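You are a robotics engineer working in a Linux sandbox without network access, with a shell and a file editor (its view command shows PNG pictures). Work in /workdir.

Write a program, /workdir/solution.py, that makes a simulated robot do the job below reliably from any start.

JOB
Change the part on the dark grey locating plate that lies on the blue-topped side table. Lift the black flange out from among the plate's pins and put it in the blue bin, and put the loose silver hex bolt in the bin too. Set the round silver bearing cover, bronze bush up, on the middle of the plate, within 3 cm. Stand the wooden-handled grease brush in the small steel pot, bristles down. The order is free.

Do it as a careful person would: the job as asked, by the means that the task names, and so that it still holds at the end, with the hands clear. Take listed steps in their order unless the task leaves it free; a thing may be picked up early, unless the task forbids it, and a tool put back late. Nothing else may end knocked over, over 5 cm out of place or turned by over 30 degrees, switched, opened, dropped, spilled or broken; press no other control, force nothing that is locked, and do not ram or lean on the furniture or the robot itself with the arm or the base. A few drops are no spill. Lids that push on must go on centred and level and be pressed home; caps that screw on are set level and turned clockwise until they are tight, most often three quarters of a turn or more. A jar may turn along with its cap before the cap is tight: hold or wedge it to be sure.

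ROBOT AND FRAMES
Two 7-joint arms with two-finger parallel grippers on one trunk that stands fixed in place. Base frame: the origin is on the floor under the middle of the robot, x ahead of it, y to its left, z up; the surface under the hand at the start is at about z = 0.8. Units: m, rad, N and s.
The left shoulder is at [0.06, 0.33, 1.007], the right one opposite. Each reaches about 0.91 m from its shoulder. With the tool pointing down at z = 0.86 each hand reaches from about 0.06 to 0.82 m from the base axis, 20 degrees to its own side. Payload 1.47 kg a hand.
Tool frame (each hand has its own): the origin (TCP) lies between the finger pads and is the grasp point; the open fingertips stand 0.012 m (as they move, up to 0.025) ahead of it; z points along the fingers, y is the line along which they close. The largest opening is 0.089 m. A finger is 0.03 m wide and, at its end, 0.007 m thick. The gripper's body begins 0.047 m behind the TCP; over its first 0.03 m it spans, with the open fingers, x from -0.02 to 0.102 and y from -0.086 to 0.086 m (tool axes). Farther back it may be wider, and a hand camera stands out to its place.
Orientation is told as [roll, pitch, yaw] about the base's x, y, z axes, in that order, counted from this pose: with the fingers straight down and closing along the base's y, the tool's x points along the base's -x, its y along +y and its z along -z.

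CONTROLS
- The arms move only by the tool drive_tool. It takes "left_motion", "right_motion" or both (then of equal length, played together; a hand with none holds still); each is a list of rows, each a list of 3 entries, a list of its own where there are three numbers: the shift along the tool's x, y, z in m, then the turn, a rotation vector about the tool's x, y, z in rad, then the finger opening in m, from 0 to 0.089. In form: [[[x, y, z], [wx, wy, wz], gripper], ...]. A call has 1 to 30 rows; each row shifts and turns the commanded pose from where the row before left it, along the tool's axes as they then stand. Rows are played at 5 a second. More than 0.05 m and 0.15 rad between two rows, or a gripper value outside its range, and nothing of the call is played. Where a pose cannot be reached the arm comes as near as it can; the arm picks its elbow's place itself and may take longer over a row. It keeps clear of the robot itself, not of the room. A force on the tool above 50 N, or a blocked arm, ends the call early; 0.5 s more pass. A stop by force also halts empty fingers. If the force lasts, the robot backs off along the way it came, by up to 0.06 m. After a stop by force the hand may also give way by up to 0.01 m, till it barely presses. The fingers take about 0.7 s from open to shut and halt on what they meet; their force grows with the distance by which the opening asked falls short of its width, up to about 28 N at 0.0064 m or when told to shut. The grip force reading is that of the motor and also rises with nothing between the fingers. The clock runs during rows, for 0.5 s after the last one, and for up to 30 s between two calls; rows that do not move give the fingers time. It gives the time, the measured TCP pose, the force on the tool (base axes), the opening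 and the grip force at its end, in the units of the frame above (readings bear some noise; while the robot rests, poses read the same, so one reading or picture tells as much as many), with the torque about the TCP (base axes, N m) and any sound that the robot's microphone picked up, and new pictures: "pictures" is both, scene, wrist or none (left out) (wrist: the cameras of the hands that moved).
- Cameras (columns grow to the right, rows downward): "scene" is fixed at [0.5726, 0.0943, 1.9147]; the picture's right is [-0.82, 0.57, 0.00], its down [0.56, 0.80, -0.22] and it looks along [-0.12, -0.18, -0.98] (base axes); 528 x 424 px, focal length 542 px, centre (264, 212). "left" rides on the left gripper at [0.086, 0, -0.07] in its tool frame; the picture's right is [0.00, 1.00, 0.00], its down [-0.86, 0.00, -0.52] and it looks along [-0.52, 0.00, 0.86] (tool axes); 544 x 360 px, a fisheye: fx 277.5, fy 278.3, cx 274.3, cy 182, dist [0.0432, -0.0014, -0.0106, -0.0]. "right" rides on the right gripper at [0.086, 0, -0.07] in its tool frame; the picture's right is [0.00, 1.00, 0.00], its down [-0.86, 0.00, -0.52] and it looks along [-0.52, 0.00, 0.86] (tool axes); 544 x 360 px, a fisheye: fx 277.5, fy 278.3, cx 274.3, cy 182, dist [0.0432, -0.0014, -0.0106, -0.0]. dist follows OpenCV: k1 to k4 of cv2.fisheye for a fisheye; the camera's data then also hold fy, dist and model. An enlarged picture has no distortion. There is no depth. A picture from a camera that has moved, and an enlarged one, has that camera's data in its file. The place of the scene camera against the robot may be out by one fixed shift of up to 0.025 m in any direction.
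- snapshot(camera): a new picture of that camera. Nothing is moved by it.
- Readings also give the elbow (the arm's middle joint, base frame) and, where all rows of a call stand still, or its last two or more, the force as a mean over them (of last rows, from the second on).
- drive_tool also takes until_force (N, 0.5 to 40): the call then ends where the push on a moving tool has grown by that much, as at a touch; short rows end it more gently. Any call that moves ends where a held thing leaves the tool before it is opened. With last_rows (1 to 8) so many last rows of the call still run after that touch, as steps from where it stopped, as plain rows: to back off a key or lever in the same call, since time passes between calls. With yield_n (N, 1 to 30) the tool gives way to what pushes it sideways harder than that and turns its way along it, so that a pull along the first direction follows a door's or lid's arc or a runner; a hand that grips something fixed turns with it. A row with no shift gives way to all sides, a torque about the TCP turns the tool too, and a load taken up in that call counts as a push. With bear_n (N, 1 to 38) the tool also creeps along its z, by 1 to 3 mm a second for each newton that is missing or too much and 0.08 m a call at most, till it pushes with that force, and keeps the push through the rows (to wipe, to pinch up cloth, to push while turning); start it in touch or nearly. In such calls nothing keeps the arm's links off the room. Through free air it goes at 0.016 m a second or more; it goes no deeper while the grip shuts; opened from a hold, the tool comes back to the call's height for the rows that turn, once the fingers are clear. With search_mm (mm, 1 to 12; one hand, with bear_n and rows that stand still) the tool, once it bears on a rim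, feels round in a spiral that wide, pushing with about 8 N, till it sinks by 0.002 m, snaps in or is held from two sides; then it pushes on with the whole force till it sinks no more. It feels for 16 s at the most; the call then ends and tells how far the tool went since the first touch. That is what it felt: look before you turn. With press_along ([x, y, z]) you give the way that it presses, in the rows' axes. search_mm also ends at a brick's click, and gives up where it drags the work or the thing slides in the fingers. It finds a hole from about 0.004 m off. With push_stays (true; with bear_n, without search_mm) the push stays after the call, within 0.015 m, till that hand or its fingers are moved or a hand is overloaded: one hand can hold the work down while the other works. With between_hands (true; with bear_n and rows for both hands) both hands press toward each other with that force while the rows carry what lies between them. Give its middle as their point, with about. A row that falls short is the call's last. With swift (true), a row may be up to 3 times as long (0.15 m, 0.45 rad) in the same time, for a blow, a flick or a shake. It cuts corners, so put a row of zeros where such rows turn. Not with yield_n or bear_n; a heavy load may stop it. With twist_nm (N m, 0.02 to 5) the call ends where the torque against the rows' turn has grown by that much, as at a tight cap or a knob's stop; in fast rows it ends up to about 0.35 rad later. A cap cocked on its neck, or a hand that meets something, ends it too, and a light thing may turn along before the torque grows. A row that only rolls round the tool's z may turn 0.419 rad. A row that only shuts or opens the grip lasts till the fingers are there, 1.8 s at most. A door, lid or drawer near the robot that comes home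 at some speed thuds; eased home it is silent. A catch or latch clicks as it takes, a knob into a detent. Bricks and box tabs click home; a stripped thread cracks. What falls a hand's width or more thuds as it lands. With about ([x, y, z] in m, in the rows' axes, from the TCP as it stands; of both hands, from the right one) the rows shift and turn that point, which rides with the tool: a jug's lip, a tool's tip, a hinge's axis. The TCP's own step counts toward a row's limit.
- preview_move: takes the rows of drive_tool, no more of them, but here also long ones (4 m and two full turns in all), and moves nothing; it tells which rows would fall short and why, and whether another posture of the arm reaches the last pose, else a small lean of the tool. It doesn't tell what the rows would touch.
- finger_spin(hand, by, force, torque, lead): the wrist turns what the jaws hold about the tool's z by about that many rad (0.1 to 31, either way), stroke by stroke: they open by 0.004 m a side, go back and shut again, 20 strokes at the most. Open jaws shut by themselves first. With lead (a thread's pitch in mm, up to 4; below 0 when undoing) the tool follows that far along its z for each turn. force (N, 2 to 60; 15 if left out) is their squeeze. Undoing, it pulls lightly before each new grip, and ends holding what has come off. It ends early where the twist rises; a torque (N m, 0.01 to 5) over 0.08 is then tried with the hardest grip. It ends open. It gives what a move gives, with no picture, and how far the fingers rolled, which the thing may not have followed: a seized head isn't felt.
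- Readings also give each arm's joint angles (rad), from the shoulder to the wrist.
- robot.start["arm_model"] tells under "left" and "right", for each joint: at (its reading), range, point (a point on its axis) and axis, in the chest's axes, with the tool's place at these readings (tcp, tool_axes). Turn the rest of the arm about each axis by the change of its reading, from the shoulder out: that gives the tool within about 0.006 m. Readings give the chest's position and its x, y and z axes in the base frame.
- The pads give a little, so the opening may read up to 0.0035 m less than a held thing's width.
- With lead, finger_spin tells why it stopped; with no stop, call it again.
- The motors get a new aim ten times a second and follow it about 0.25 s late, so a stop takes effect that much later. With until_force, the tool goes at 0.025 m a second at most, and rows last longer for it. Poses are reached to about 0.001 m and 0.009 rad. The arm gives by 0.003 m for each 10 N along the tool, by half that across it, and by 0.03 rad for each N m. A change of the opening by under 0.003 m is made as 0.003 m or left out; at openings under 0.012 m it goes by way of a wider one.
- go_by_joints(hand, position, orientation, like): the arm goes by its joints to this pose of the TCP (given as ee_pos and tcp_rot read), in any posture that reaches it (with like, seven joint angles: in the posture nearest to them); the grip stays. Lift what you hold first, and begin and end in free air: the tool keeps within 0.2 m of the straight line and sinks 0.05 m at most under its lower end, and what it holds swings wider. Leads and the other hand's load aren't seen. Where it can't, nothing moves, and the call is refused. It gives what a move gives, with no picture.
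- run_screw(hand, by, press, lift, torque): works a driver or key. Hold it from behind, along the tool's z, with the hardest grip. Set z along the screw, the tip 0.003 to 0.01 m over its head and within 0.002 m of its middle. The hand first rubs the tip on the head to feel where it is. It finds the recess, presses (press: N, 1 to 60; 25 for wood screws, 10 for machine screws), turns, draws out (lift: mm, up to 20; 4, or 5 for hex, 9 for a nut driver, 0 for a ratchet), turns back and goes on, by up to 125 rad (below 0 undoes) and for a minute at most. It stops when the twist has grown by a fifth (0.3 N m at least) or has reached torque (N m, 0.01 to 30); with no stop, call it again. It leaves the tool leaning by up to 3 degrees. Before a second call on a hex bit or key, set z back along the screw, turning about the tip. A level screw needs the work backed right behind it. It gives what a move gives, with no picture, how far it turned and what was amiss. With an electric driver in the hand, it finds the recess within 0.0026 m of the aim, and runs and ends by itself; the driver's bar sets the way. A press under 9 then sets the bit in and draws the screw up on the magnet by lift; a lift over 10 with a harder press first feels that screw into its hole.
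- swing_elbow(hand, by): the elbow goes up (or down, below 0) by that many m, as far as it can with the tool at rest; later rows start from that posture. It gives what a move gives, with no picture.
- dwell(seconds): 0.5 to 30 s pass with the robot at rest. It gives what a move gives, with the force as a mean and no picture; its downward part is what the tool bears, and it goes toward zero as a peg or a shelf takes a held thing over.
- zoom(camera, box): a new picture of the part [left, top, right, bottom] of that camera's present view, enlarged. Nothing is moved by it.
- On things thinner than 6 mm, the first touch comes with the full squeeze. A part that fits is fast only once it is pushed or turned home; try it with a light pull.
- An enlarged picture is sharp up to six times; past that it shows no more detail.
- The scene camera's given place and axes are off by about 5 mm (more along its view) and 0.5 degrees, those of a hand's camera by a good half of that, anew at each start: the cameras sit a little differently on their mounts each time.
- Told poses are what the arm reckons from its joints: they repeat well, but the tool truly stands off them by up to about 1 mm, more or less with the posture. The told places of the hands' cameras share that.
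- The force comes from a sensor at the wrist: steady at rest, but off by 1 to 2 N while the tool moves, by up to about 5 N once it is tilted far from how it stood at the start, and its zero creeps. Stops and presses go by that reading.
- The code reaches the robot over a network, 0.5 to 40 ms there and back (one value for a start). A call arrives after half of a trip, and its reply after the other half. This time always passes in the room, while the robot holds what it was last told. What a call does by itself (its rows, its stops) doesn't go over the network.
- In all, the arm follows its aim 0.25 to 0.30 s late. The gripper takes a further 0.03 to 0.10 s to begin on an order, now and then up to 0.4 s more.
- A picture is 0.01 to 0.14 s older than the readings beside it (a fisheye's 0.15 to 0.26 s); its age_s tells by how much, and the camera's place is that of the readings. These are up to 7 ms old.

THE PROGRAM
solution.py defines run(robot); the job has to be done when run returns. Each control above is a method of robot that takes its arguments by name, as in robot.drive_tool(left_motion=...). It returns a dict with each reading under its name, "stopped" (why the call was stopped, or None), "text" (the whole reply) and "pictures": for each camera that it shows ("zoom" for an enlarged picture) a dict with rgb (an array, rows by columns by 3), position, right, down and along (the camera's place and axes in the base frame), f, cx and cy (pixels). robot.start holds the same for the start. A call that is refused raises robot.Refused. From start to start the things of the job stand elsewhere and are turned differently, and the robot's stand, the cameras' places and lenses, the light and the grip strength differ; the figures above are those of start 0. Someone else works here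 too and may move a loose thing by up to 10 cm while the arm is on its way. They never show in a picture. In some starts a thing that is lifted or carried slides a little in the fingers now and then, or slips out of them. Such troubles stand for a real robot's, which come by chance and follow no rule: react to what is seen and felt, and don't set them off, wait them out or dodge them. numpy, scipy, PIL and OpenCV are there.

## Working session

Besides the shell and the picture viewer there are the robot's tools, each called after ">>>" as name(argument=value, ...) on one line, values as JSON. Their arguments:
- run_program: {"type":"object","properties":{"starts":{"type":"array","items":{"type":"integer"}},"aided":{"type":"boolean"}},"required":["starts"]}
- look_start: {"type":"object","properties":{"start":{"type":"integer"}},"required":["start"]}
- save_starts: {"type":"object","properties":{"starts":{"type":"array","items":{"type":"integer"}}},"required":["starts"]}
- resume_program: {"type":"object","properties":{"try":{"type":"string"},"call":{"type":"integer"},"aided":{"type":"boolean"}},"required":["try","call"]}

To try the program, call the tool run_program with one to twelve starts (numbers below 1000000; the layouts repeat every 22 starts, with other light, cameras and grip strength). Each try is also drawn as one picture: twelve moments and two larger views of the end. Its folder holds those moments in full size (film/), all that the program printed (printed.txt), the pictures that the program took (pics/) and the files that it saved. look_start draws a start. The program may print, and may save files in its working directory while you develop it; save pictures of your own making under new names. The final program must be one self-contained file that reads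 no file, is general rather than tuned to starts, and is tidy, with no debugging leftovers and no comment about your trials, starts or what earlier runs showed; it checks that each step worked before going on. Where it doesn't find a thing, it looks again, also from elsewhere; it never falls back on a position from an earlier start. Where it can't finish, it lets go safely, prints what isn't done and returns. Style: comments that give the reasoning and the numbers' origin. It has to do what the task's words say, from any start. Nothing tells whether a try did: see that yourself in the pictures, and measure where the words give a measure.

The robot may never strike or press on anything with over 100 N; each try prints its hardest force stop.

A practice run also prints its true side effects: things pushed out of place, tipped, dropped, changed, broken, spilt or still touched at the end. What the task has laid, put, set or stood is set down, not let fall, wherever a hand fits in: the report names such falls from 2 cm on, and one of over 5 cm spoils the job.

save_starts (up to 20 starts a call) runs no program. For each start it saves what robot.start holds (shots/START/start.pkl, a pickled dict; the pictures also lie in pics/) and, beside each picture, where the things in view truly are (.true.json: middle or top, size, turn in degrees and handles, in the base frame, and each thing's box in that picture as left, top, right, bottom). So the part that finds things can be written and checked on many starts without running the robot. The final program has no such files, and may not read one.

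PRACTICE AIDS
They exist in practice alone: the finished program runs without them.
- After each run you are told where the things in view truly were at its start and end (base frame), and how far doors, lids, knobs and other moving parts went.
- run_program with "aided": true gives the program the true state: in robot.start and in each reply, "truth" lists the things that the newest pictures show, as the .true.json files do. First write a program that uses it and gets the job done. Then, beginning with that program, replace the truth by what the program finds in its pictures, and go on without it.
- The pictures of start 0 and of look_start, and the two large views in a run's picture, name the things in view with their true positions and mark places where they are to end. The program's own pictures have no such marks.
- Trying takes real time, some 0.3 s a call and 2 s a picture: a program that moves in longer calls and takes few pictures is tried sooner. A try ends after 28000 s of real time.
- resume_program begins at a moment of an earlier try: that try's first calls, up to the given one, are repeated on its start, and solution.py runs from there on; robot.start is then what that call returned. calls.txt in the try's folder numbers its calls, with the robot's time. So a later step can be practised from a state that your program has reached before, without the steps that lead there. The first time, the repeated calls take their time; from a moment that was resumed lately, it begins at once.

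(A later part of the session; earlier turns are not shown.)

>>> run_program(starts=[42,70,110,121,129,131,157,176,154,151,159,128], aided=true)

```text
start 42: the program ran to its end; ended at 583 s after 336 calls; force stops 0; side effects: none; picture: runs/029_start42/film.png
truly, at the start (base frame, m): dark drive flange middle [0.78, -0.05, 0.846], turned -90.0 degrees; parts bin middle [0.459, 0.104, 0.862], turned -90.0 degrees; hex bolt middle [0.376, -0.007, 0.807], turned -90.0 degrees; bearing cover middle [0.53, -0.207, 0.815], turned -12.0 degrees; dark locating plate middle [0.78, -0.05, 0.846], turned -90.0 degrees; grease brush middle [0.36, -0.155, 0.811], turned -90.0 degrees; brush pot top [0.535, -0.048, 0.804], turned 85.0 degrees; bronze bush of cover one middle [0.53, -0.207, 0.834], slid to 0.0 (shut 0.0, open 0.014); brush pot middle [0.535, -0.048, 0.84], turned 85.0 degrees
truly, at the end (base frame, m): dark drive flange middle [0.489, 0.101, 0.836], turned -106.0 degrees; parts bin middle [0.459, 0.104, 0.862], turned -90.0 degrees; hex bolt middle [0.675, 0.151, 0.824], turned 44.0 degrees; bearing cover middle [0.783, -0.049, 0.829], turned 21.0 degrees; dark locating plate middle [0.78, -0.05, 0.846], turned -90.0 degrees; grease brush middle [0.534, -0.046, 0.886], turned 87.0 degrees; brush pot top [0.535, -0.048, 0.804], turned 85.0 degrees
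truly, parts that move: bronze bush of cover one slides from 0 (shut) to 14 (open) mm: 0 at the start, 0 to 0 on the way, 0 at the end
Setback: stopped in row 29 (left hand): the held thing left the tool
Setback: stopped in row 8 (left hand): the held thing left the tool
Setback: no grip on the bolt is in reach and has room
Setback: the fingers closed to 0.018 m instead of 0.010 m
Setback: stopped in row 5 (left hand): the force on the tool changed by as much as was asked
Setback: no grip on the bolt is in reach and has room
Setback: no grip on the bolt is in reach and has room
Not done: the bolt was not seen in its place (bin).

start 70: the program ran to its end; ended at 348 s after 198 calls; force stops 0; side effects: none; picture: runs/029_start70/film.png
truly, at the start (base frame, m): dark drive flange middle [0.78, -0.05, 0.846], turned -90.0 degrees; parts bin middle [0.535, 0.235, 0.862], turned 107.0 degrees; hex bolt middle [0.376, -0.007, 0.807], turned -90.0 degrees; bearing cover middle [0.579, -0.149, 0.815], turned -46.0 degrees; dark locating plate middle [0.78, -0.05, 0.846], turned -90.0 degrees; grease brush middle [0.36, -0.155, 0.811], turned -90.0 degrees; brush pot top [0.577, -0.005, 0.804], turned -145.0 degrees; bronze bush of cover one middle [0.579, -0.149, 0.834], slid to 0.0 (shut 0.0, open 0.014)
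truly, at the end (base frame, m): dark drive flange middle [0.505, 0.224, 0.836], turned -29.0 degrees; parts bin middle [0.535, 0.235, 0.862], turned 107.0 degrees; hex bolt middle [0.608, 0.258, 0.811], turned 98.0 degrees; bearing cover middle [0.78, -0.05, 0.829], turned -20.0 degrees; dark locating plate middle [0.78, -0.05, 0.846], turned -90.0 degrees; grease brush middle [0.576, -0.007, 0.886], turned 140.0 degrees; brush pot top [0.577, -0.005, 0.804], turned -145.0 degrees
truly, parts that move: bronze bush of cover one slides from 0 (shut) to 14 (open) mm: 0 at the start, 0 to 0 on the way, 0 at the end
Setback: stopped in row 7 (left hand): the held thing left the tool

start 110: the program ran to its end; ended at 334 s after 185 calls; force stops 0; side effects: none; picture: runs/029_start110/film.png
truly, at the start (base frame, m): dark drive flange middle [0.73, -0.05, 0.846], turned -90.0 degrees; parts bin middle [0.401, 0.117, 0.862], turned -94.0 degrees; hex bolt middle [0.326, -0.007, 0.807], turned -90.0 degrees; bearing cover middle [0.494, -0.15, 0.815], turned 99.0 degrees; dark locating plate middle [0.73, -0.05, 0.846], turned -90.0 degrees; grease brush middle [0.31, -0.155, 0.811], turned -90.0 degrees; brush pot top [0.289, -0.085, 0.804], turned 129.0 degrees; brush pot middle [0.289, -0.085, 0.84], turned 129.0 degrees; bronze bush of cover one middle [0.494, -0.15, 0.834], slid to 0.0 (shut 0.0, open 0.014)
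truly, at the end (base frame, m): dark drive flange middle [0.421, 0.116, 0.836], turned -26.0 degrees; parts bin middle [0.401, 0.117, 0.862], turned -94.0 degrees; hex bolt middle [0.323, 0.133, 0.811], turned 166.0 degrees; bearing cover middle [0.731, -0.051, 0.829], turned 78.0 degrees; dark locating plate middle [0.73, -0.05, 0.846], turned -90.0 degrees; grease brush middle [0.288, -0.085, 0.886], turned -72.0 degrees; brush pot top [0.289, -0.085, 0.804], turned 129.0 degrees
truly, parts that move: bronze bush of cover one slides from 0 (shut) to 14 (open) mm: 0 at the start, 0 to 0 on the way, 0 at the end
Setback: stopped in row 10 (right hand): the held thing left the tool

start 121: the program ran to its end; ended at 341 s after 199 calls; force stops 0; side effects: none; picture: runs/029_start121/film.png
truly, at the start (base frame, m): dark drive flange middle [0.78, -0.05, 0.846], turned -90.0 degrees; parts bin middle [0.5, 0.167, 0.862], turned -138.0 degrees; hex bolt middle [0.376, -0.007, 0.807], turned -90.0 degrees; bearing cover middle [0.403, -0.234, 0.815], turned 103.0 degrees; dark locating plate middle [0.78, -0.05, 0.846], turned -90.0 degrees; grease brush middle [0.36, -0.155, 0.811], turned -90.0 degrees; brush pot top [0.606, -0.195, 0.804], turned 30.0 degrees; bronze bush of cover one middle [0.403, -0.234, 0.834], slid to 0.0 (shut 0.0, open 0.014); brush pot middle [0.606, -0.195, 0.84], turned 30.0 degrees
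truly, at the end (base frame, m): dark drive flange middle [0.514, 0.145, 0.836], turned 35.0 degrees; parts bin middle [0.5, 0.167, 0.862], turned -138.0 degrees; hex bolt middle [0.449, 0.222, 0.811], turned -122.0 degrees; bearing cover middle [0.78, -0.051, 0.829], turned 83.0 degrees; dark locating plate middle [0.78, -0.05, 0.846], turned -90.0 degrees; grease brush middle [0.603, -0.193, 0.886], turned 85.0 degrees; brush pot top [0.606, -0.195, 0.804], turned 30.0 degrees
truly, parts that move: bronze bush of cover one slides from 0 (shut) to 14 (open) mm: 0 at the start, 0 to 0 on the way, 0 at the end
Setback: stopped in row 11 (right hand): the held thing left the tool
Setback: stopped in row 3 (left hand): the held thing left the tool

start 129: the program ran to its end; ended at 408 s after 227 calls; force stops 0; side effects: none; picture: runs/029_start129/film.png
truly, at the start (base frame, m): dark drive flange middle [0.78, -0.05, 0.846], turned -90.0 degrees; parts bin middle [0.43, 0.239, 0.862], turned -86.0 degrees; hex bolt middle [0.376, -0.007, 0.807], turned -90.0 degrees; bearing cover middle [0.538, -0.202, 0.815], turned 128.0 degrees; dark locating plate middle [0.78, -0.05, 0.846], turned -90.0 degrees; grease brush middle [0.36, -0.155, 0.811], turned -90.0 degrees; brush pot top [0.46, 0.004, 0.804], turned 78.0 degrees; brush pot middle [0.46, 0.004, 0.84], turned 78.0 degrees; bronze bush of cover one middle [0.538, -0.202, 0.834], slid to 0.0 (shut 0.0, open 0.014)
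truly, at the end (base frame, m): dark drive flange middle [0.452, 0.238, 0.836], turned -108.0 degrees; parts bin middle [0.43, 0.239, 0.862], turned -86.0 degrees; hex bolt middle [0.363, 0.234, 0.811], turned 98.0 degrees; bearing cover middle [0.782, -0.05, 0.829], turned 154.0 degrees; dark locating plate middle [0.78, -0.05, 0.846], turned -90.0 degrees; grease brush middle [0.461, 0.003, 0.886], turned -59.0 degrees; brush pot top [0.46, 0.004, 0.804], turned 78.0 degrees
truly, parts that move: bronze bush of cover one slides from 0 (shut) to 14 (open) mm: 0 at the start, 0 to 0 on the way, 0 at the end
Setback: stopped in row 7 (left hand): the held thing left the tool
Setback: stopped in row 13 (right hand): the held thing left the tool
Setback: stopped in row 5 (right hand): the held thing left the tool

start 131: the program ran to its end; ended at 433 s after 247 calls; force stops 0; side effects: none; picture: runs/029_start131/film.png
truly, at the start (base frame, m): dark drive flange middle [0.73, -0.1, 0.846], turned -90.0 degrees; parts bin middle [0.573, 0.22, 0.862], turned -87.0 degrees; hex bolt middle [0.326, -0.057, 0.807], turned -90.0 degrees; bearing cover middle [0.516, -0.211, 0.815], turned 63.0 degrees; dark locating plate middle [0.73, -0.1, 0.846], turned -90.0 degrees; grease brush middle [0.31, -0.205, 0.811], turned -90.0 degrees; brush pot top [0.549, -0.052, 0.804], turned -73.0 degrees; brush pot middle [0.549, -0.052, 0.84], turned -73.0 degrees; bronze bush of cover one middle [0.516, -0.211, 0.834], slid to 0.0 (shut 0.0, open 0.014)
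truly, at the end (base frame, m): dark drive flange middle [0.604, 0.223, 0.836], turned -45.0 degrees; parts bin middle [0.573, 0.22, 0.862], turned -87.0 degrees; hex bolt middle [0.505, 0.217, 0.811], turned -108.0 degrees; bearing cover middle [0.73, -0.1, 0.829], turned 59.0 degrees; dark locating plate middle [0.73, -0.1, 0.846], turned -90.0 degrees; grease brush middle [0.551, -0.053, 0.886], turned -91.0 degrees; brush pot top [0.549, -0.052, 0.804], turned -73.0 degrees
truly, parts that move: bronze bush of cover one slides from 0 (shut) to 14 (open) mm: 0 at the start, 0 to 0 on the way, 0 at the end
Setback: stopped in row 7 (right hand): the held thing left the tool
Setback: stopped in row 8 (left hand): the held thing left the tool
Setback: stopped in row 10 (right hand): the held thing left the tool
Setback: stopped in row 9 (left hand): the held thing left the tool

start 157: the program ran to its end; ended at 327 s after 193 calls; force stops 0; side effects: none; picture: runs/029_start157/film.png
truly, at the start (base frame, m): dark drive flange middle [0.78, -0.05, 0.846], turned -90.0 degrees; parts bin middle [0.45, 0.208, 0.862], turned 153.0 degrees; hex bolt middle [0.376, -0.007, 0.807], turned -90.0 degrees; bearing cover middle [0.585, -0.181, 0.815], turned -57.0 degrees; dark locating plate middle [0.78, -0.05, 0.846], turned -90.0 degrees; grease brush middle [0.36, -0.155, 0.811], turned -90.0 degrees; brush pot top [0.541, -0.055, 0.804], turned 85.0 degrees; brush pot middle [0.541, -0.055, 0.84], turned 85.0 degrees; bronze bush of cover one middle [0.585, -0.181, 0.834], slid to 0.0 (shut 0.0, open 0.014)
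truly, at the end (base frame, m): dark drive flange middle [0.442, 0.187, 0.836], turned -165.0 degrees; parts bin middle [0.45, 0.208, 0.862], turned 153.0 degrees; hex bolt middle [0.481, 0.272, 0.811], turned -2.0 degrees; bearing cover middle [0.781, -0.048, 0.829], turned -26.0 degrees; dark locating plate middle [0.78, -0.05, 0.846], turned -90.0 degrees; grease brush middle [0.544, -0.053, 0.886], turned -32.0 degrees; brush pot top [0.541, -0.055, 0.804], turned 85.0 degrees
truly, parts that move: bronze bush of cover one slides from 0 (shut) to 14 (open) mm: 0 at the start, 0 to 0 on the way, 0 at the end
Setback: stopped in row 6 (right hand): the held thing left the tool
Setback: the flange slipped out of the fingers

start 176: the program ran to its end; ended at 407 s after 221 calls; force stops 0; side effects: none; picture: runs/029_start176/film.png
truly, at the start (base frame, m): dark drive flange middle [0.73, -0.05, 0.846], turned -90.0 degrees; parts bin middle [0.401, 0.117, 0.862], turned -94.0 degrees; hex bolt middle [0.326, -0.007, 0.807], turned -90.0 degrees; bearing cover middle [0.494, -0.15, 0.815], turned 99.0 degrees; dark locating plate middle [0.73, -0.05, 0.846], turned -90.0 degrees; grease brush middle [0.31, -0.155, 0.811], turned -90.0 degrees; brush pot top [0.289, -0.085, 0.804], turned 129.0 degrees; brush pot middle [0.289, -0.085, 0.84], turned 129.0 degrees; bronze bush of cover one middle [0.494, -0.15, 0.834], slid to 0.0 (shut 0.0, open 0.014)
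truly, at the end (base frame, m): dark drive flange middle [0.44, 0.115, 0.836], turned -66.0 degrees; parts bin middle [0.401, 0.117, 0.862], turned -94.0 degrees; hex bolt middle [0.341, 0.12, 0.811], turned -88.0 degrees; bearing cover middle [0.73, -0.052, 0.829], turned 87.0 degrees; dark locating plate middle [0.73, -0.05, 0.846], turned -90.0 degrees; grease brush middle [0.291, -0.084, 0.886], turned -75.0 degrees; brush pot top [0.289, -0.085, 0.804], turned 129.0 degrees
truly, parts that move: bronze bush of cover one slides from 0 (shut) to 14 (open) mm: 0 at the start, 0 to 0 on the way, 0 at the end
Setback: stopped in row 6 (right hand): the held thing left the tool
Setback: stopped in row 6 (right hand): the held thing left the tool
Not done: the brush was not seen in its place (pot).

start 154: the program ran to its end; ended at 333 s after 182 calls; force stops 0; side effects: none; picture: runs/029_start154/film.png
truly, at the start (base frame, m): dark drive flange middle [0.73, -0.05, 0.846], turned -90.0 degrees; parts bin middle [0.401, 0.117, 0.862], turned -94.0 degrees; hex bolt middle [0.326, -0.007, 0.807], turned -90.0 degrees; bearing cover middle [0.494, -0.15, 0.815], turned 99.0 degrees; dark locating plate middle [0.73, -0.05, 0.846], turned -90.0 degrees; grease brush middle [0.31, -0.155, 0.811], turned -90.0 degrees; brush pot top [0.289, -0.085, 0.804], turned 129.0 degrees; brush pot middle [0.289, -0.085, 0.84], turned 129.0 degrees; bronze bush of cover one middle [0.494, -0.15, 0.834], slid to 0.0 (shut 0.0, open 0.014)
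truly, at the end (base frame, m): dark drive flange middle [0.429, 0.11, 0.836], turned -55.0 degrees; parts bin middle [0.401, 0.117, 0.862], turned -94.0 degrees; hex bolt middle [0.331, 0.122, 0.811], turned 88.0 degrees; bearing cover middle [0.73, -0.05, 0.829], turned 95.0 degrees; dark locating plate middle [0.73, -0.05, 0.846], turned -90.0 degrees; grease brush middle [0.289, -0.085, 0.886], turned -79.0 degrees; brush pot top [0.289, -0.085, 0.804], turned 129.0 degrees
truly, parts that move: bronze bush of cover one slides from 0 (shut) to 14 (open) mm: 0 at the start, 0 to 0 on the way, 0 at the end
Setback: stopped in row 5 (right hand): the force on the tool changed by as much as was asked

start 151: the program ran to its end; ended at 380 s after 209 calls; force stops 0; side effects: none; picture: runs/029_start151/film.png
truly, at the start (base frame, m): dark drive flange middle [0.78, -0.05, 0.846], turned -90.0 degrees; parts bin middle [0.43, 0.239, 0.862], turned -86.0 degrees; hex bolt middle [0.376, -0.007, 0.807], turned -90.0 degrees; bearing cover middle [0.538, -0.202, 0.815], turned 128.0 degrees; dark locating plate middle [0.78, -0.05, 0.846], turned -90.0 degrees; grease brush middle [0.36, -0.155, 0.811], turned -90.0 degrees; brush pot top [0.46, 0.004, 0.804], turned 78.0 degrees; bronze bush of cover one middle [0.538, -0.202, 0.834], slid to 0.0 (shut 0.0, open 0.014); brush pot middle [0.46, 0.004, 0.84], turned 78.0 degrees
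truly, at the end (base frame, m): dark drive flange middle [0.469, 0.242, 0.836], turned -40.0 degrees; parts bin middle [0.43, 0.239, 0.862], turned -86.0 degrees; hex bolt middle [0.365, 0.236, 0.811], turned 86.0 degrees; bearing cover middle [0.782, -0.049, 0.829], turned 128.0 degrees; dark locating plate middle [0.78, -0.05, 0.846], turned -90.0 degrees; grease brush middle [0.464, 0.003, 0.886], turned 26.0 degrees; brush pot top [0.46, 0.004, 0.804], turned 78.0 degrees
truly, parts that move: bronze bush of cover one slides from 0 (shut) to 14 (open) mm: 0 at the start, 0 to 0 on the way, 0 at the end
Setback: stopped in row 6 (left hand): the held thing left the tool
Setback: stopped in row 5 (left hand): the held thing left the tool

start 159: the program ran to its end; ended at 253 s after 146 calls; force stops 0; side effects: none; picture: runs/029_start159/film.png
truly, at the start (base frame, m): dark drive flange middle [0.73, -0.1, 0.846], turned -90.0 degrees; parts bin middle [0.37, 0.117, 0.862], turned -49.0 degrees; hex bolt middle [0.326, -0.057, 0.807], turned -90.0 degrees; bearing cover middle [0.478, -0.271, 0.815], turned 113.0 degrees; dark locating plate middle [0.73, -0.1, 0.846], turned -90.0 degrees; grease brush middle [0.31, -0.205, 0.811], turned -90.0 degrees; brush pot top [0.534, -0.132, 0.804], turned -141.0 degrees; bronze bush of cover one middle [0.478, -0.271, 0.834], slid to 0.0 (shut 0.0, open 0.014); brush pot middle [0.534, -0.132, 0.84], turned -141.0 degrees
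truly, at the end (base frame, m): dark drive flange middle [0.397, 0.145, 0.836], turned -15.0 degrees; parts bin middle [0.37, 0.117, 0.862], turned -49.0 degrees; hex bolt middle [0.319, 0.07, 0.811], turned -52.0 degrees; bearing cover middle [0.732, -0.099, 0.829], turned 115.0 degrees; dark locating plate middle [0.73, -0.1, 0.846], turned -90.0 degrees; grease brush middle [0.534, -0.131, 0.886], turned -30.0 degrees; brush pot top [0.534, -0.132, 0.804], turned -141.0 degrees
truly, parts that move: bronze bush of cover one slides from 0 (shut) to 14 (open) mm: 0 at the start, 0 to 0 on the way, 0 at the end

start 128: the program ran to its end; ended at 351 s after 208 calls; force stops 0; side effects: none; picture: runs/029_start128/film.png
truly, at the start (base frame, m): dark drive flange middle [0.78, 0.0, 0.846], turned -90.0 degrees; parts bin middle [0.424, 0.247, 0.862], turned -96.0 degrees; hex bolt middle [0.376, 0.043, 0.807], turned -90.0 degrees; bearing cover middle [0.544, -0.153, 0.815], turned 47.0 degrees; dark locating plate middle [0.78, 0.0, 0.846], turned -90.0 degrees; grease brush middle [0.36, -0.105, 0.811], turned -90.0 degrees; brush pot top [0.565, -0.022, 0.804], turned 120.0 degrees; bronze bush of cover one middle [0.544, -0.153, 0.834], slid to 0.0 (shut 0.0, open 0.014); brush pot middle [0.565, -0.022, 0.84], turned 120.0 degrees
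truly, at the end (base frame, m): dark drive flange middle [0.461, 0.237, 0.836], turned -104.0 degrees; parts bin middle [0.424, 0.247, 0.862], turned -96.0 degrees; hex bolt middle [0.37, 0.254, 0.811], turned -83.0 degrees; bearing cover middle [0.78, 0.0, 0.829], turned 33.0 degrees; dark locating plate middle [0.78, 0.0, 0.846], turned -90.0 degrees; grease brush middle [0.564, -0.024, 0.886], turned -31.0 degrees; brush pot top [0.565, -0.022, 0.804], turned 120.0 degrees
truly, parts that move: bronze bush of cover one slides from 0 (shut) to 14 (open) mm: 0 at the start, 0 to 0 on the way, 0 at the end
```

```bash
cd /workdir && ls && ls runs | tail -15 && wc -l src/*.py && cat dev/sum.sh && cat build.sh
```

```text
build.sh
dev
pics
runs
shots
solution.py
src
src_v16
src_v21
src_v23
start0
view
026_start126
027_start120
028_start137
029_start110
029_start121
029_start128
029_start129
029_start131
029_start151
029_start154
029_start157
029_start159
029_start176
029_start42
029_start70
   257 src/a_shapes.py
   428 src/b_vision.py
   289 src/c_plan.py
   127 src/d_arms.py
   116 src/e_aided.py
   190 src/e_world.py
   384 src/f_job.py
    80 src/z_spy.py
    16 src/z_test.py
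  1887 total
#!/bin/bash
for d in /workdir/runs/$1_*; do echo "== $(basename $d) $(grep -c PLAN $d/log.txt) plans, $(tail -1 $d/log.txt)"; tail -n +2 $d/log.txt | grep -E 'SETBACK|!!|heard|False \(|missing \[.[a-z]' | cut -c1-${2:-150} | head -${3:-14}; grep -h -E "Not done|Stopped|Error" $d/printed.txt; done
#!/bin/bash
cd /workdir/src; python - a_shapes.py b_vision.py c_plan.py d_arms.py e_world.py f_job.py $1 <<'P'
import sys,ast
s='\n\n\n'.join(open(f).read().strip('\n') for f in sys.argv[1:])+'\n'; ast.parse(s); open('../solution.py','w').write(s)
P
wc -l ../solution.py
```

```bash
cd /workdir && ls runs/029_start42 && cat runs/029_start42/printed.txt | tail -20 && grep -v 'False (' runs/029_start42/log.txt | cut -c1-220 | head -150
```

```text
calls.txt
film
film.png
log.txt
noplan_137.pkl
noplan_308.pkl
noplan_316.pkl
pics
printed.txt
solution.py
views.pkl
Setback: stopped in row 29 (left hand): the held thing left the tool
Setback: stopped in row 8 (left hand): the held thing left the tool
Setback: no grip on the bolt is in reach and has room
Setback: the fingers closed to 0.018 m instead of 0.010 m
Setback: stopped in row 5 (left hand): the force on the tool changed by as much as was asked
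Setback: no grip on the bolt is in reach and has room
Setback: no grip on the bolt is in reach and has room
Not done: the bolt was not seen in its place (bin).
 10  20.0 survey pla 33!! bin 31!! fla 32!! cov 32!! pot 32!! bru 31!! bol 30!! missing [] []
 18  38.3 survey pla 3 bin 3 fla 3 cov 2 pot 3 bru 2 bol 2 missing [] []
 19  38.3 PLAN flange staged right room 14 h50 t42 r0 [ 0.78  -0.052  0.856] -> right room 20 h70 t42 r0 [0.689 0.202 0.842]
 21  50.0 look right flange pla 2 bin 3 fla 1 cov 2 pot 3 bru 2 bol 2
 23  53.8 look right flange pla 1 bin 3 fla 0 cov 2 pot 3 bru 2 bol 2
 25  57.6 look right flange pla 2 bin 3 fla 1 cov 2 pot 3 bru 2 bol 2
 28  63.1 look right None pla 2 bin 3 cov 2 pot 3 bru 2 bol 2 *fla 0 [-0.003 -0.001  0.009] 0.0465
 29  63.1   put True right room 20 h70 t42 r0 [0.69  0.201 0.841]
 32  66.7 look right None pla 2 bin 3 cov 2 pot 3 bru 2 bol 2 *fla 0 [-0.003 -0.001  0.009] 0.0465
 34  72.9 look right None pla 2 bin 3 cov 2 pot 3 bru 2 bol 2 *fla 0 [-0.003 -0.001  0.008] 0.0465
 35  76.1 stop stopped in row 12 (right hand): the force on the tool changed by as much as was asked; the [([0.6904, 0.2009, 0.844], [0.9, -0.4, -8.5], 0.0465)]
 36  76.1 look right None pla 2 bin 3 cov 2 pot 3 bru 2 bol 2 *fla 1 [-0.003 -0.001  0.008] 0.0465
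 37  76.1   put True right room 6 h50 t43 r0 [ 0.449 -0.069  0.84 ]
 41  83.5 look right None pla 2 bin 2 cov 1 pot 0 bru 2 bol 2 *fla 0 [-0.002 -0.001  0.008] 0.0465
 42  83.5   put True right room 6 h10 t43 r0 [ 0.446 -0.082  0.84 ]
 45  86.3 look right None pla 2 bin 2 cov 2 pot 2 bru 2 bol 2 *fla 0 [-0.003 -0.001  0.008] 0.0465
 47  92.5 look right None pla 2 bin 2 cov 1 pot 1 bru 2 bol 2 *fla 1 [-0.003 -0.001  0.009] 0.0465
 48  95.6 stop stopped in row 11 (right hand): the force on the tool changed by as much as was asked; the [([0.4472, -0.0817, 0.8439], [0.5, -0.5, -9.7], 0.0465)]
 49  95.6 look right None pla 2 bin 2 cov 2 pot 1 bru 2 bol 2 *fla 1 [-0.003 -0.001  0.009] 0.0465
 51 100.6 DONE flange
 58 108.8 survey pla 2 bin 2 fla 1 cov 2 pot 1 bru 2 bol 2 missing [] []
 59 108.8 PLAN flange  right room 20 h30 t8 r0 [ 0.458 -0.077  0.854] -> right room 8 h50 t8 r0 [0.494 0.107 0.857]
 61 119.7 look right flange pla 2 bin 2 fla 1 cov 2 pot 2 bru 1 bol 1
 63 123.6 look right flange pla 2 bin 2 fla 1 cov 1 pot 1 bru 1 bol 1
 65 127.6 look right flange pla 2 bin 2 fla 1 cov 1 pot 1 bru 1 bol 1
 68 132.9 look right None pla 2 bin 2 cov 2 pot 1 bru 1 bol 1 *fla 2 [-0.008 -0.001  0.02 ] 0.0475
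 69 132.9   put False right room 8 h50 t7 r0 [0.495 0.106 0.856]
 72 136.2 look right bin pla 2 bin 1 cov 2 pot 1 bru 1 bol 1 *fla 2 [-0.009 -0.001  0.019] 0.0475
 74 143.2   follow bin None (360, 544, 3)
 78 143.2 look right bin pla 2 bin 1 cov 2 pot 1 bru 1 bol 1 *fla 2 [-0.008 -0.001  0.019] 0.0475
 79 147.3 stop stopped in row 11 (right hand): the force on the tool changed by as much as was asked; the [([0.494, 0.1055, 0.8585], [-0.5, -0.9, -9.2], 0.0475)]
 80 147.3   follow bin None (360, 544, 3)
 84 147.3   follow bin None (848, 1056, 3)
 84 147.3 look right bin pla 2 bin 1 cov 2 pot 1 bru 1 bol 1 *fla 1 [-0.008 -0.001  0.019] 0.0475
 84 147.3   put False right room 6 h50 t10 r0 [0.493 0.106 0.856]
 86 152.3 DONE flange
 93 160.9 survey pla 2 bin 1 fla 2 cov 2 pot 1 bru 1 bol 1 missing [] []
 94 160.9 PLAN bolt staged left room 10 h263 t-30 r0 [ 0.376 -0.007  0.829] -> left room 20 h80 t-30 r0 [0.675 0.162 0.83 ]
 96 175.1 look left bolt pla 2 bin 1 fla 2 cov 2 pot 1 bru 1 bol 2
 98 179.8 look left bolt pla 2 bin 1 fla 2 cov 2 pot 1 bru 1 bol 2
100 183.5 look left bolt pla 2 bin 1 fla 2 cov 2 pot 1 bru 1 bol 2
103 189.0 look left None pla 2 bin 1 fla 2 cov 2 pot 1 bru 1 *bol 2 [0.009 0.    0.019] 0.0485
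104 189.0   put True left room 20 h80 t-30 r0 [0.675 0.162 0.83 ]
105 189.0 preview left hand would fall short: row 2, 3, 4, 5, 6, 7, 8, 9, 10 (row 2: the arm is stretched; short by 0.064 m and 0.262 rad; another posture of the arm re
106 189.0 preview left hand would fall short: row 2, 3, 4, 5, 6, 7, 8, 9, 10 (row 2: the arm is stretched; short by 0.045 m and 0.227 rad; another posture of the arm re
107 189.0 preview left hand would fall short: row 2, 3, 4, 5, 6, 7, 8, 9, 10 (row 2: the arm is stretched; short by 0.036 m and 0.227 rad; another posture of the arm re
108 189.0 preview left hand would fall short: row 4, 5, 6, 7, 8, 9, 10 (row 4: the arm is stretched; short by 0.011 m and 0.105 rad; another posture of the arm reaches 
109 189.0 preview left hand would fall short: row 2, 3, 4, 5, 6, 7, 8, 9, 10 (row 2: the arm is stretched; short by 0.055 m and 0.262 rad; another posture of the arm re
110 189.0 preview left hand would fall short: row 2, 3, 4, 5, 6, 7, 8, 9, 10 (row 2: the arm is stretched; short by 0.073 m and 0.262 rad; another posture of the arm re
111 195.6 stop stopped in row 29 (left hand): the held thing left the tool; the commanded pose is now the [([0.6767, 0.1622, 0.9738], [0.1, -0.2, 0.3], 0.0083)]
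111 195.6 heard thud
111 195.6 SETBACK in transfer stopped in row 29 (left hand): the held thing left the tool; the commanded pose is now the measured one
118 202.7 survey pla 2 bin 1 fla 2 cov 2 pot 1 bru 1 bol 3 missing [] []
119 202.7 PLAN bolt  left room 10 h-13 t0 r0 [0.69  0.149 0.826] -> left room 10 h0 t0 r0 [0.401 0.103 0.83 ]
121 215.1 look left bolt pla 2 bin 1 fla 2 cov 2 pot 1 bru 1 bol 1
123 219.9 look left bolt pla 2 bin 1 fla 2 cov 2 pot 1 bru 1 bol 0
125 223.6 look left bolt pla 2 bin 1 fla 2 cov 2 pot 1 bru 1 bol 1
127 227.5 stop stopped in row 8 (left hand): the held thing left the tool; the commanded pose is now the  [([0.6873, 0.1488, 0.9651], [0.0, 0.6, 0.9], 0.0)]
127 227.5 SETBACK in transfer stopped in row 8 (left hand): the held thing left the tool; the commanded pose is now the measured one
135 235.5 survey pla 2 bin 1 fla 2 cov 2 pot 1 bru 1 missing ['bolt'] [('bolt', [0.674, 0.152, 0.824], 0)]
137 245.1 SETBACK in transfer no grip on the bolt is in reach and has room
143 253.2 survey pla 2 bin 1 fla 2 cov 2 pot 1 bru 1 bol 427!! missing [] []
144 253.2 PLAN cover  right room 20 h10 t42 r0 [ 0.532 -0.207  0.838] -> right room 14 h50 t42 r0 [ 0.782 -0.048  0.852]
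146 262.6 look right cover pla 2 bin 1 fla 2 cov 1 pot 1 bru 1 bol 427!!
148 266.8 look right cover pla 2 bin 1 fla 2 cov 0 pot 1 bru 1 bol 427!!
150 270.4 look right cover pla 2 bin 1 fla 2 cov 1 pot 1 bru 1 bol 427!!
153 275.6 look right None pla 2 bin 1 fla 3 pot 1 bru 1 bol 427!! *cov 1 [-0.01  -0.001  0.01 ] 0.0512
154 275.6 preview right hand would fall short: row 8, 9, 10, 11 (row 8: joint 7 at its end (1 is at the shoulder); short by 0.007 m and 0.017 rad; another posture of th
155 275.6 preview right hand would fall short: row 9, 10, 11 (row 9: the arm is stretched; short by 0.022 m and 0.0 rad; another posture of the arm reaches the last pos
156 275.6 preview right hand would fall short: row 9, 10, 11 (row 9: joint 7 at its end (1 is at the shoulder); short by 0.026 m and 0.052 rad; another posture of the a
157 275.6 preview right hand would fall short: row 7, 8, 9, 10, 11 (row 7: joint 7 at its end (1 is at the shoulder); short by 0.011 m and 0.035 rad; another posture of
158 275.6 preview right hand would fall short: row 8, 9, 10, 11 (row 8: joint 7 at its end (1 is at the shoulder); short by 0.027 m and 0.087 rad; another posture of th
159 275.6 preview right hand would fall short: row 9, 10, 11 (row 9: the arm is stretched; short by 0.018 m and 0.017 rad; another posture of the arm reaches the last p
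160 275.6 preview right hand would fall short: row 8, 9, 10, 11 (row 8: the arm is stretched; short by 0.01 m and 0.017 rad; another posture of the arm reaches the last
160 275.6   put False None
161 275.6 look right None pla 2 bin 1 fla 2 pot 1 bru 1 bol 427!! *cov 1 [-0.01  -0.001  0.01 ] 0.0512
162 275.6   put True right room 20 h50 t42 r0 [ 0.436 -0.05   0.836]
165 280.4 look right None pla 2 bin 2 fla 2 pot 0 bru 1 bol 427!! *cov 1 [-0.009 -0.001  0.01 ] 0.0512
167 286.7 look right None pla 2 bin 2 fla 2 pot 0 bru 1 bol 427!! *cov 1 [-0.009 -0.001  0.01 ] 0.0512
168 289.7 stop stopped in row 10 (right hand): the force on the tool changed by as much as was asked; the [([0.4359, -0.0501, 0.8381], [0.1, -0.9, -3.2], 0.0512)]
169 289.7 look right None pla 2 bin 2 fla 2 pot 1 bru 1 bol 427!! *cov 0 [-0.009 -0.001  0.01 ] 0.0512
171 293.7 DONE cover
178 307.4 survey pla 2 bin 2 fla 2 cov 2 pot 1 bru 1 missing ['bolt'] [('bolt', [0.674, 0.152, 0.824], 0)]
183 323.4 PLAN cover  right room 20 h50 t42 r0 [ 0.437 -0.05   0.838] -> right room 14 h50 t42 r0 [ 0.782 -0.048  0.852]
185 328.7 look right cover pla 2 bin 1 fla 3 cov 1 pot 1 bru 1 bol 427!!
187 333.1 look right cover pla 2 bin 1 fla 3 cov 1 pot 0 bru 1 bol 427!!
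189 336.7 look right cover pla 2 bin 1 fla 3 cov 1 pot 0 bru 1 bol 427!!
192 341.4 look right None pla 2 bin 1 fla 3 pot 1 bru 1 bol 427!! *cov 1 [-0.009 -0.001  0.01 ] 0.0508
193 341.4   put False right room 10 h40 t42 r0 [ 0.782 -0.049  0.849]
196 345.6 look right plate pla 2 bin 1 fla 3 pot 1 bru 1 bol 427!! *cov 1 [-0.009 -0.001  0.009] 0.0508
198 351.5 look right plate pla 2 bin 1 fla 3 pot 1 bru 1 bol 427!! *cov 1 [-0.009 -0.001  0.01 ] 0.0508
199 355.0 stop stopped in row 11 (right hand): the force on the tool changed by as much as was asked; the [([0.7838, -0.0501, 0.8523], [0.4, -0.8, -2.2], 0.0508)]
200 355.0 look right plate pla 2 bin 1 fla 3 pot 1 bru 1 bol 427!! *cov 1 [-0.009 -0.001  0.009] 0.0508
202 359.4 DONE cover
209 368.2 survey pla 2 bin 1 fla 3 cov 3 pot 1 bru 1 missing ['bolt'] [('bolt', [0.674, 0.152, 0.824], 0)]
212 378.2 PLAN brush  left room 20 h179 t-20 r0 [ 0.297 -0.153  0.83 ] -> left room 20 h-80 t70 r0 [ 0.533 -0.03   0.951]
214 384.9 look left brush pla 2 bin 1 fla 3 cov 3 pot 1 bru 1 bol 427!!
216 389.6 look left brush pla 2 bin 1 fla 3 cov 3 pot 1 bru 1 bol 427!!
218 393.4 look left brush pla 2 bin 1 fla 3 cov 3 pot 1 bru 1 bol 427!!
221 397.8 look left None pla 2 bin 1 fla 3 cov 3 pot 1 bol 427!! *bru 5 [-0.05  -0.001  0.035] 0.0185
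222 397.8   put False left room 20 h0 t69 r0 [ 0.522 -0.049  0.946]
226 406.2   follow pot None (360, 544, 3)
230 406.2 look left pot pla 2 bin 1 fla 3 cov 2 pot 1 bol 427!! *bru 2 [-0.05  -0.002  0.037] 0.0185
232 413.1   follow pot None (360, 544, 3)
236 413.1 look left pot pla 2 bin 1 fla 3 cov 3 pot 1 bol 427!! *bru 3 [-0.05  -0.002  0.037] 0.0185
237 416.3 stop stopped in row 10 (left hand): the force on the tool changed by as much as was asked; the  [([0.5202, -0.049, 0.9504], [0.8, 0.0, 0.9], 0.0185)]
238 416.3   follow pot None (360, 544, 3)
242 416.3 look left pot pla 2 bin 1 fla 3 cov 2 pot 1 bol 427!! *bru 2 [-0.05  -0.002  0.037] 0.0185
244 420.7 DONE brush
250 427.6 survey pla 2 bin 1 fla 3 cov 3 pot 1 missing ['bolt'] [('bolt', [0.674, 0.152, 0.824], 0)]
253 436.9 PLAN bolt  left room 8 h-90 t0 r0 [0.657 0.083 0.84 ] -> left room 10 h-10 t0 r0 [0.395 0.103 0.83 ]
255 443.0 look left bolt pla 2 bin 1 fla 0 cov 1 pot 1 bol 10!!
256 443.0 PLAN bolt  left room 20 h84 t0 r0 [0.677 0.167 0.826] -> left room 10 h10 t0 r0 [0.395 0.105 0.83 ]
258 452.0   follow bolt None (360, 544, 3)
262 452.0   follow bolt None (848, 1056, 3)
262 452.0 look left bolt pla 2 bin 1 fla 0 cov 1 pot 1 bol 10!!
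268 459.0 look left bolt pla 2 bin 1 fla 0 cov 1 pot 1 bol 10!!
270 463.3   follow bolt None (360, 544, 3)
274 463.3   follow bolt None (848, 1056, 3)
274 463.3 look left bolt pla 2 bin 1 fla 0 cov 1 pot 1 bol 10!!
276 466.9 SETBACK in transfer the fingers closed to 0.018 m instead of 0.010 m
283 476.0 survey pla 2 bin 1 fla 0 cov 1 pot 1 missing ['bolt'] [('bolt', [0.675, 0.151, 0.824], 0)]
286 485.8 PLAN bolt  left room 20 h5 t0 r0 [0.599 0.316 0.826] -> left room 10 h10 t0 r0 [0.395 0.105 0.83 ]
288 492.0   follow bolt None (360, 544, 3)
292 492.0   follow bolt None (848, 1056, 3)
292 492.0 look left bolt pla 2 bin 1 fla 0 cov 1 pot 1 bol 183!!
294 498.9   follow bolt None (360, 544, 3)
298 498.9   follow bolt None (848, 1056, 3)
298 498.9 look left bolt pla 2 bin 1 fla 0 cov 1 pot 1 bol 183!!
299 503.2 stop stopped in row 5 (left hand): the force on the tool changed by as much as was asked; the c [([0.6001, 0.3146, 0.8313], [-0.1, -0.5, 0.7], 0.0376)]
299 503.2 SETBACK in transfer stopped in row 5 (left hand): the force on the tool changed by as much as was asked; the commanded pose now lies on the row's line, as far along as the tool got
306 511.0 survey pla 2 bin 1 fla 0 cov 1 pot 1 missing ['bolt'] [('bolt', [0.675, 0.151, 0.824], 0)]
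308 521.0 SETBACK in transfer no grip on the bolt is in reach and has room
314 528.5 survey pla 2 bin 1 fla 0 cov 1 pot 1 missing ['bolt'] [('bolt', [0.675, 0.151, 0.824], 0)]
316 538.2 SETBACK in transfer no grip on the bolt is in reach and has room
322 546.0 survey pla 2 bin 1 fla 0 cov 1 pot 1 missing ['bolt'] [('bolt', [0.675, 0.151, 0.824], 0)]
336 583.0 END cpu 136
```

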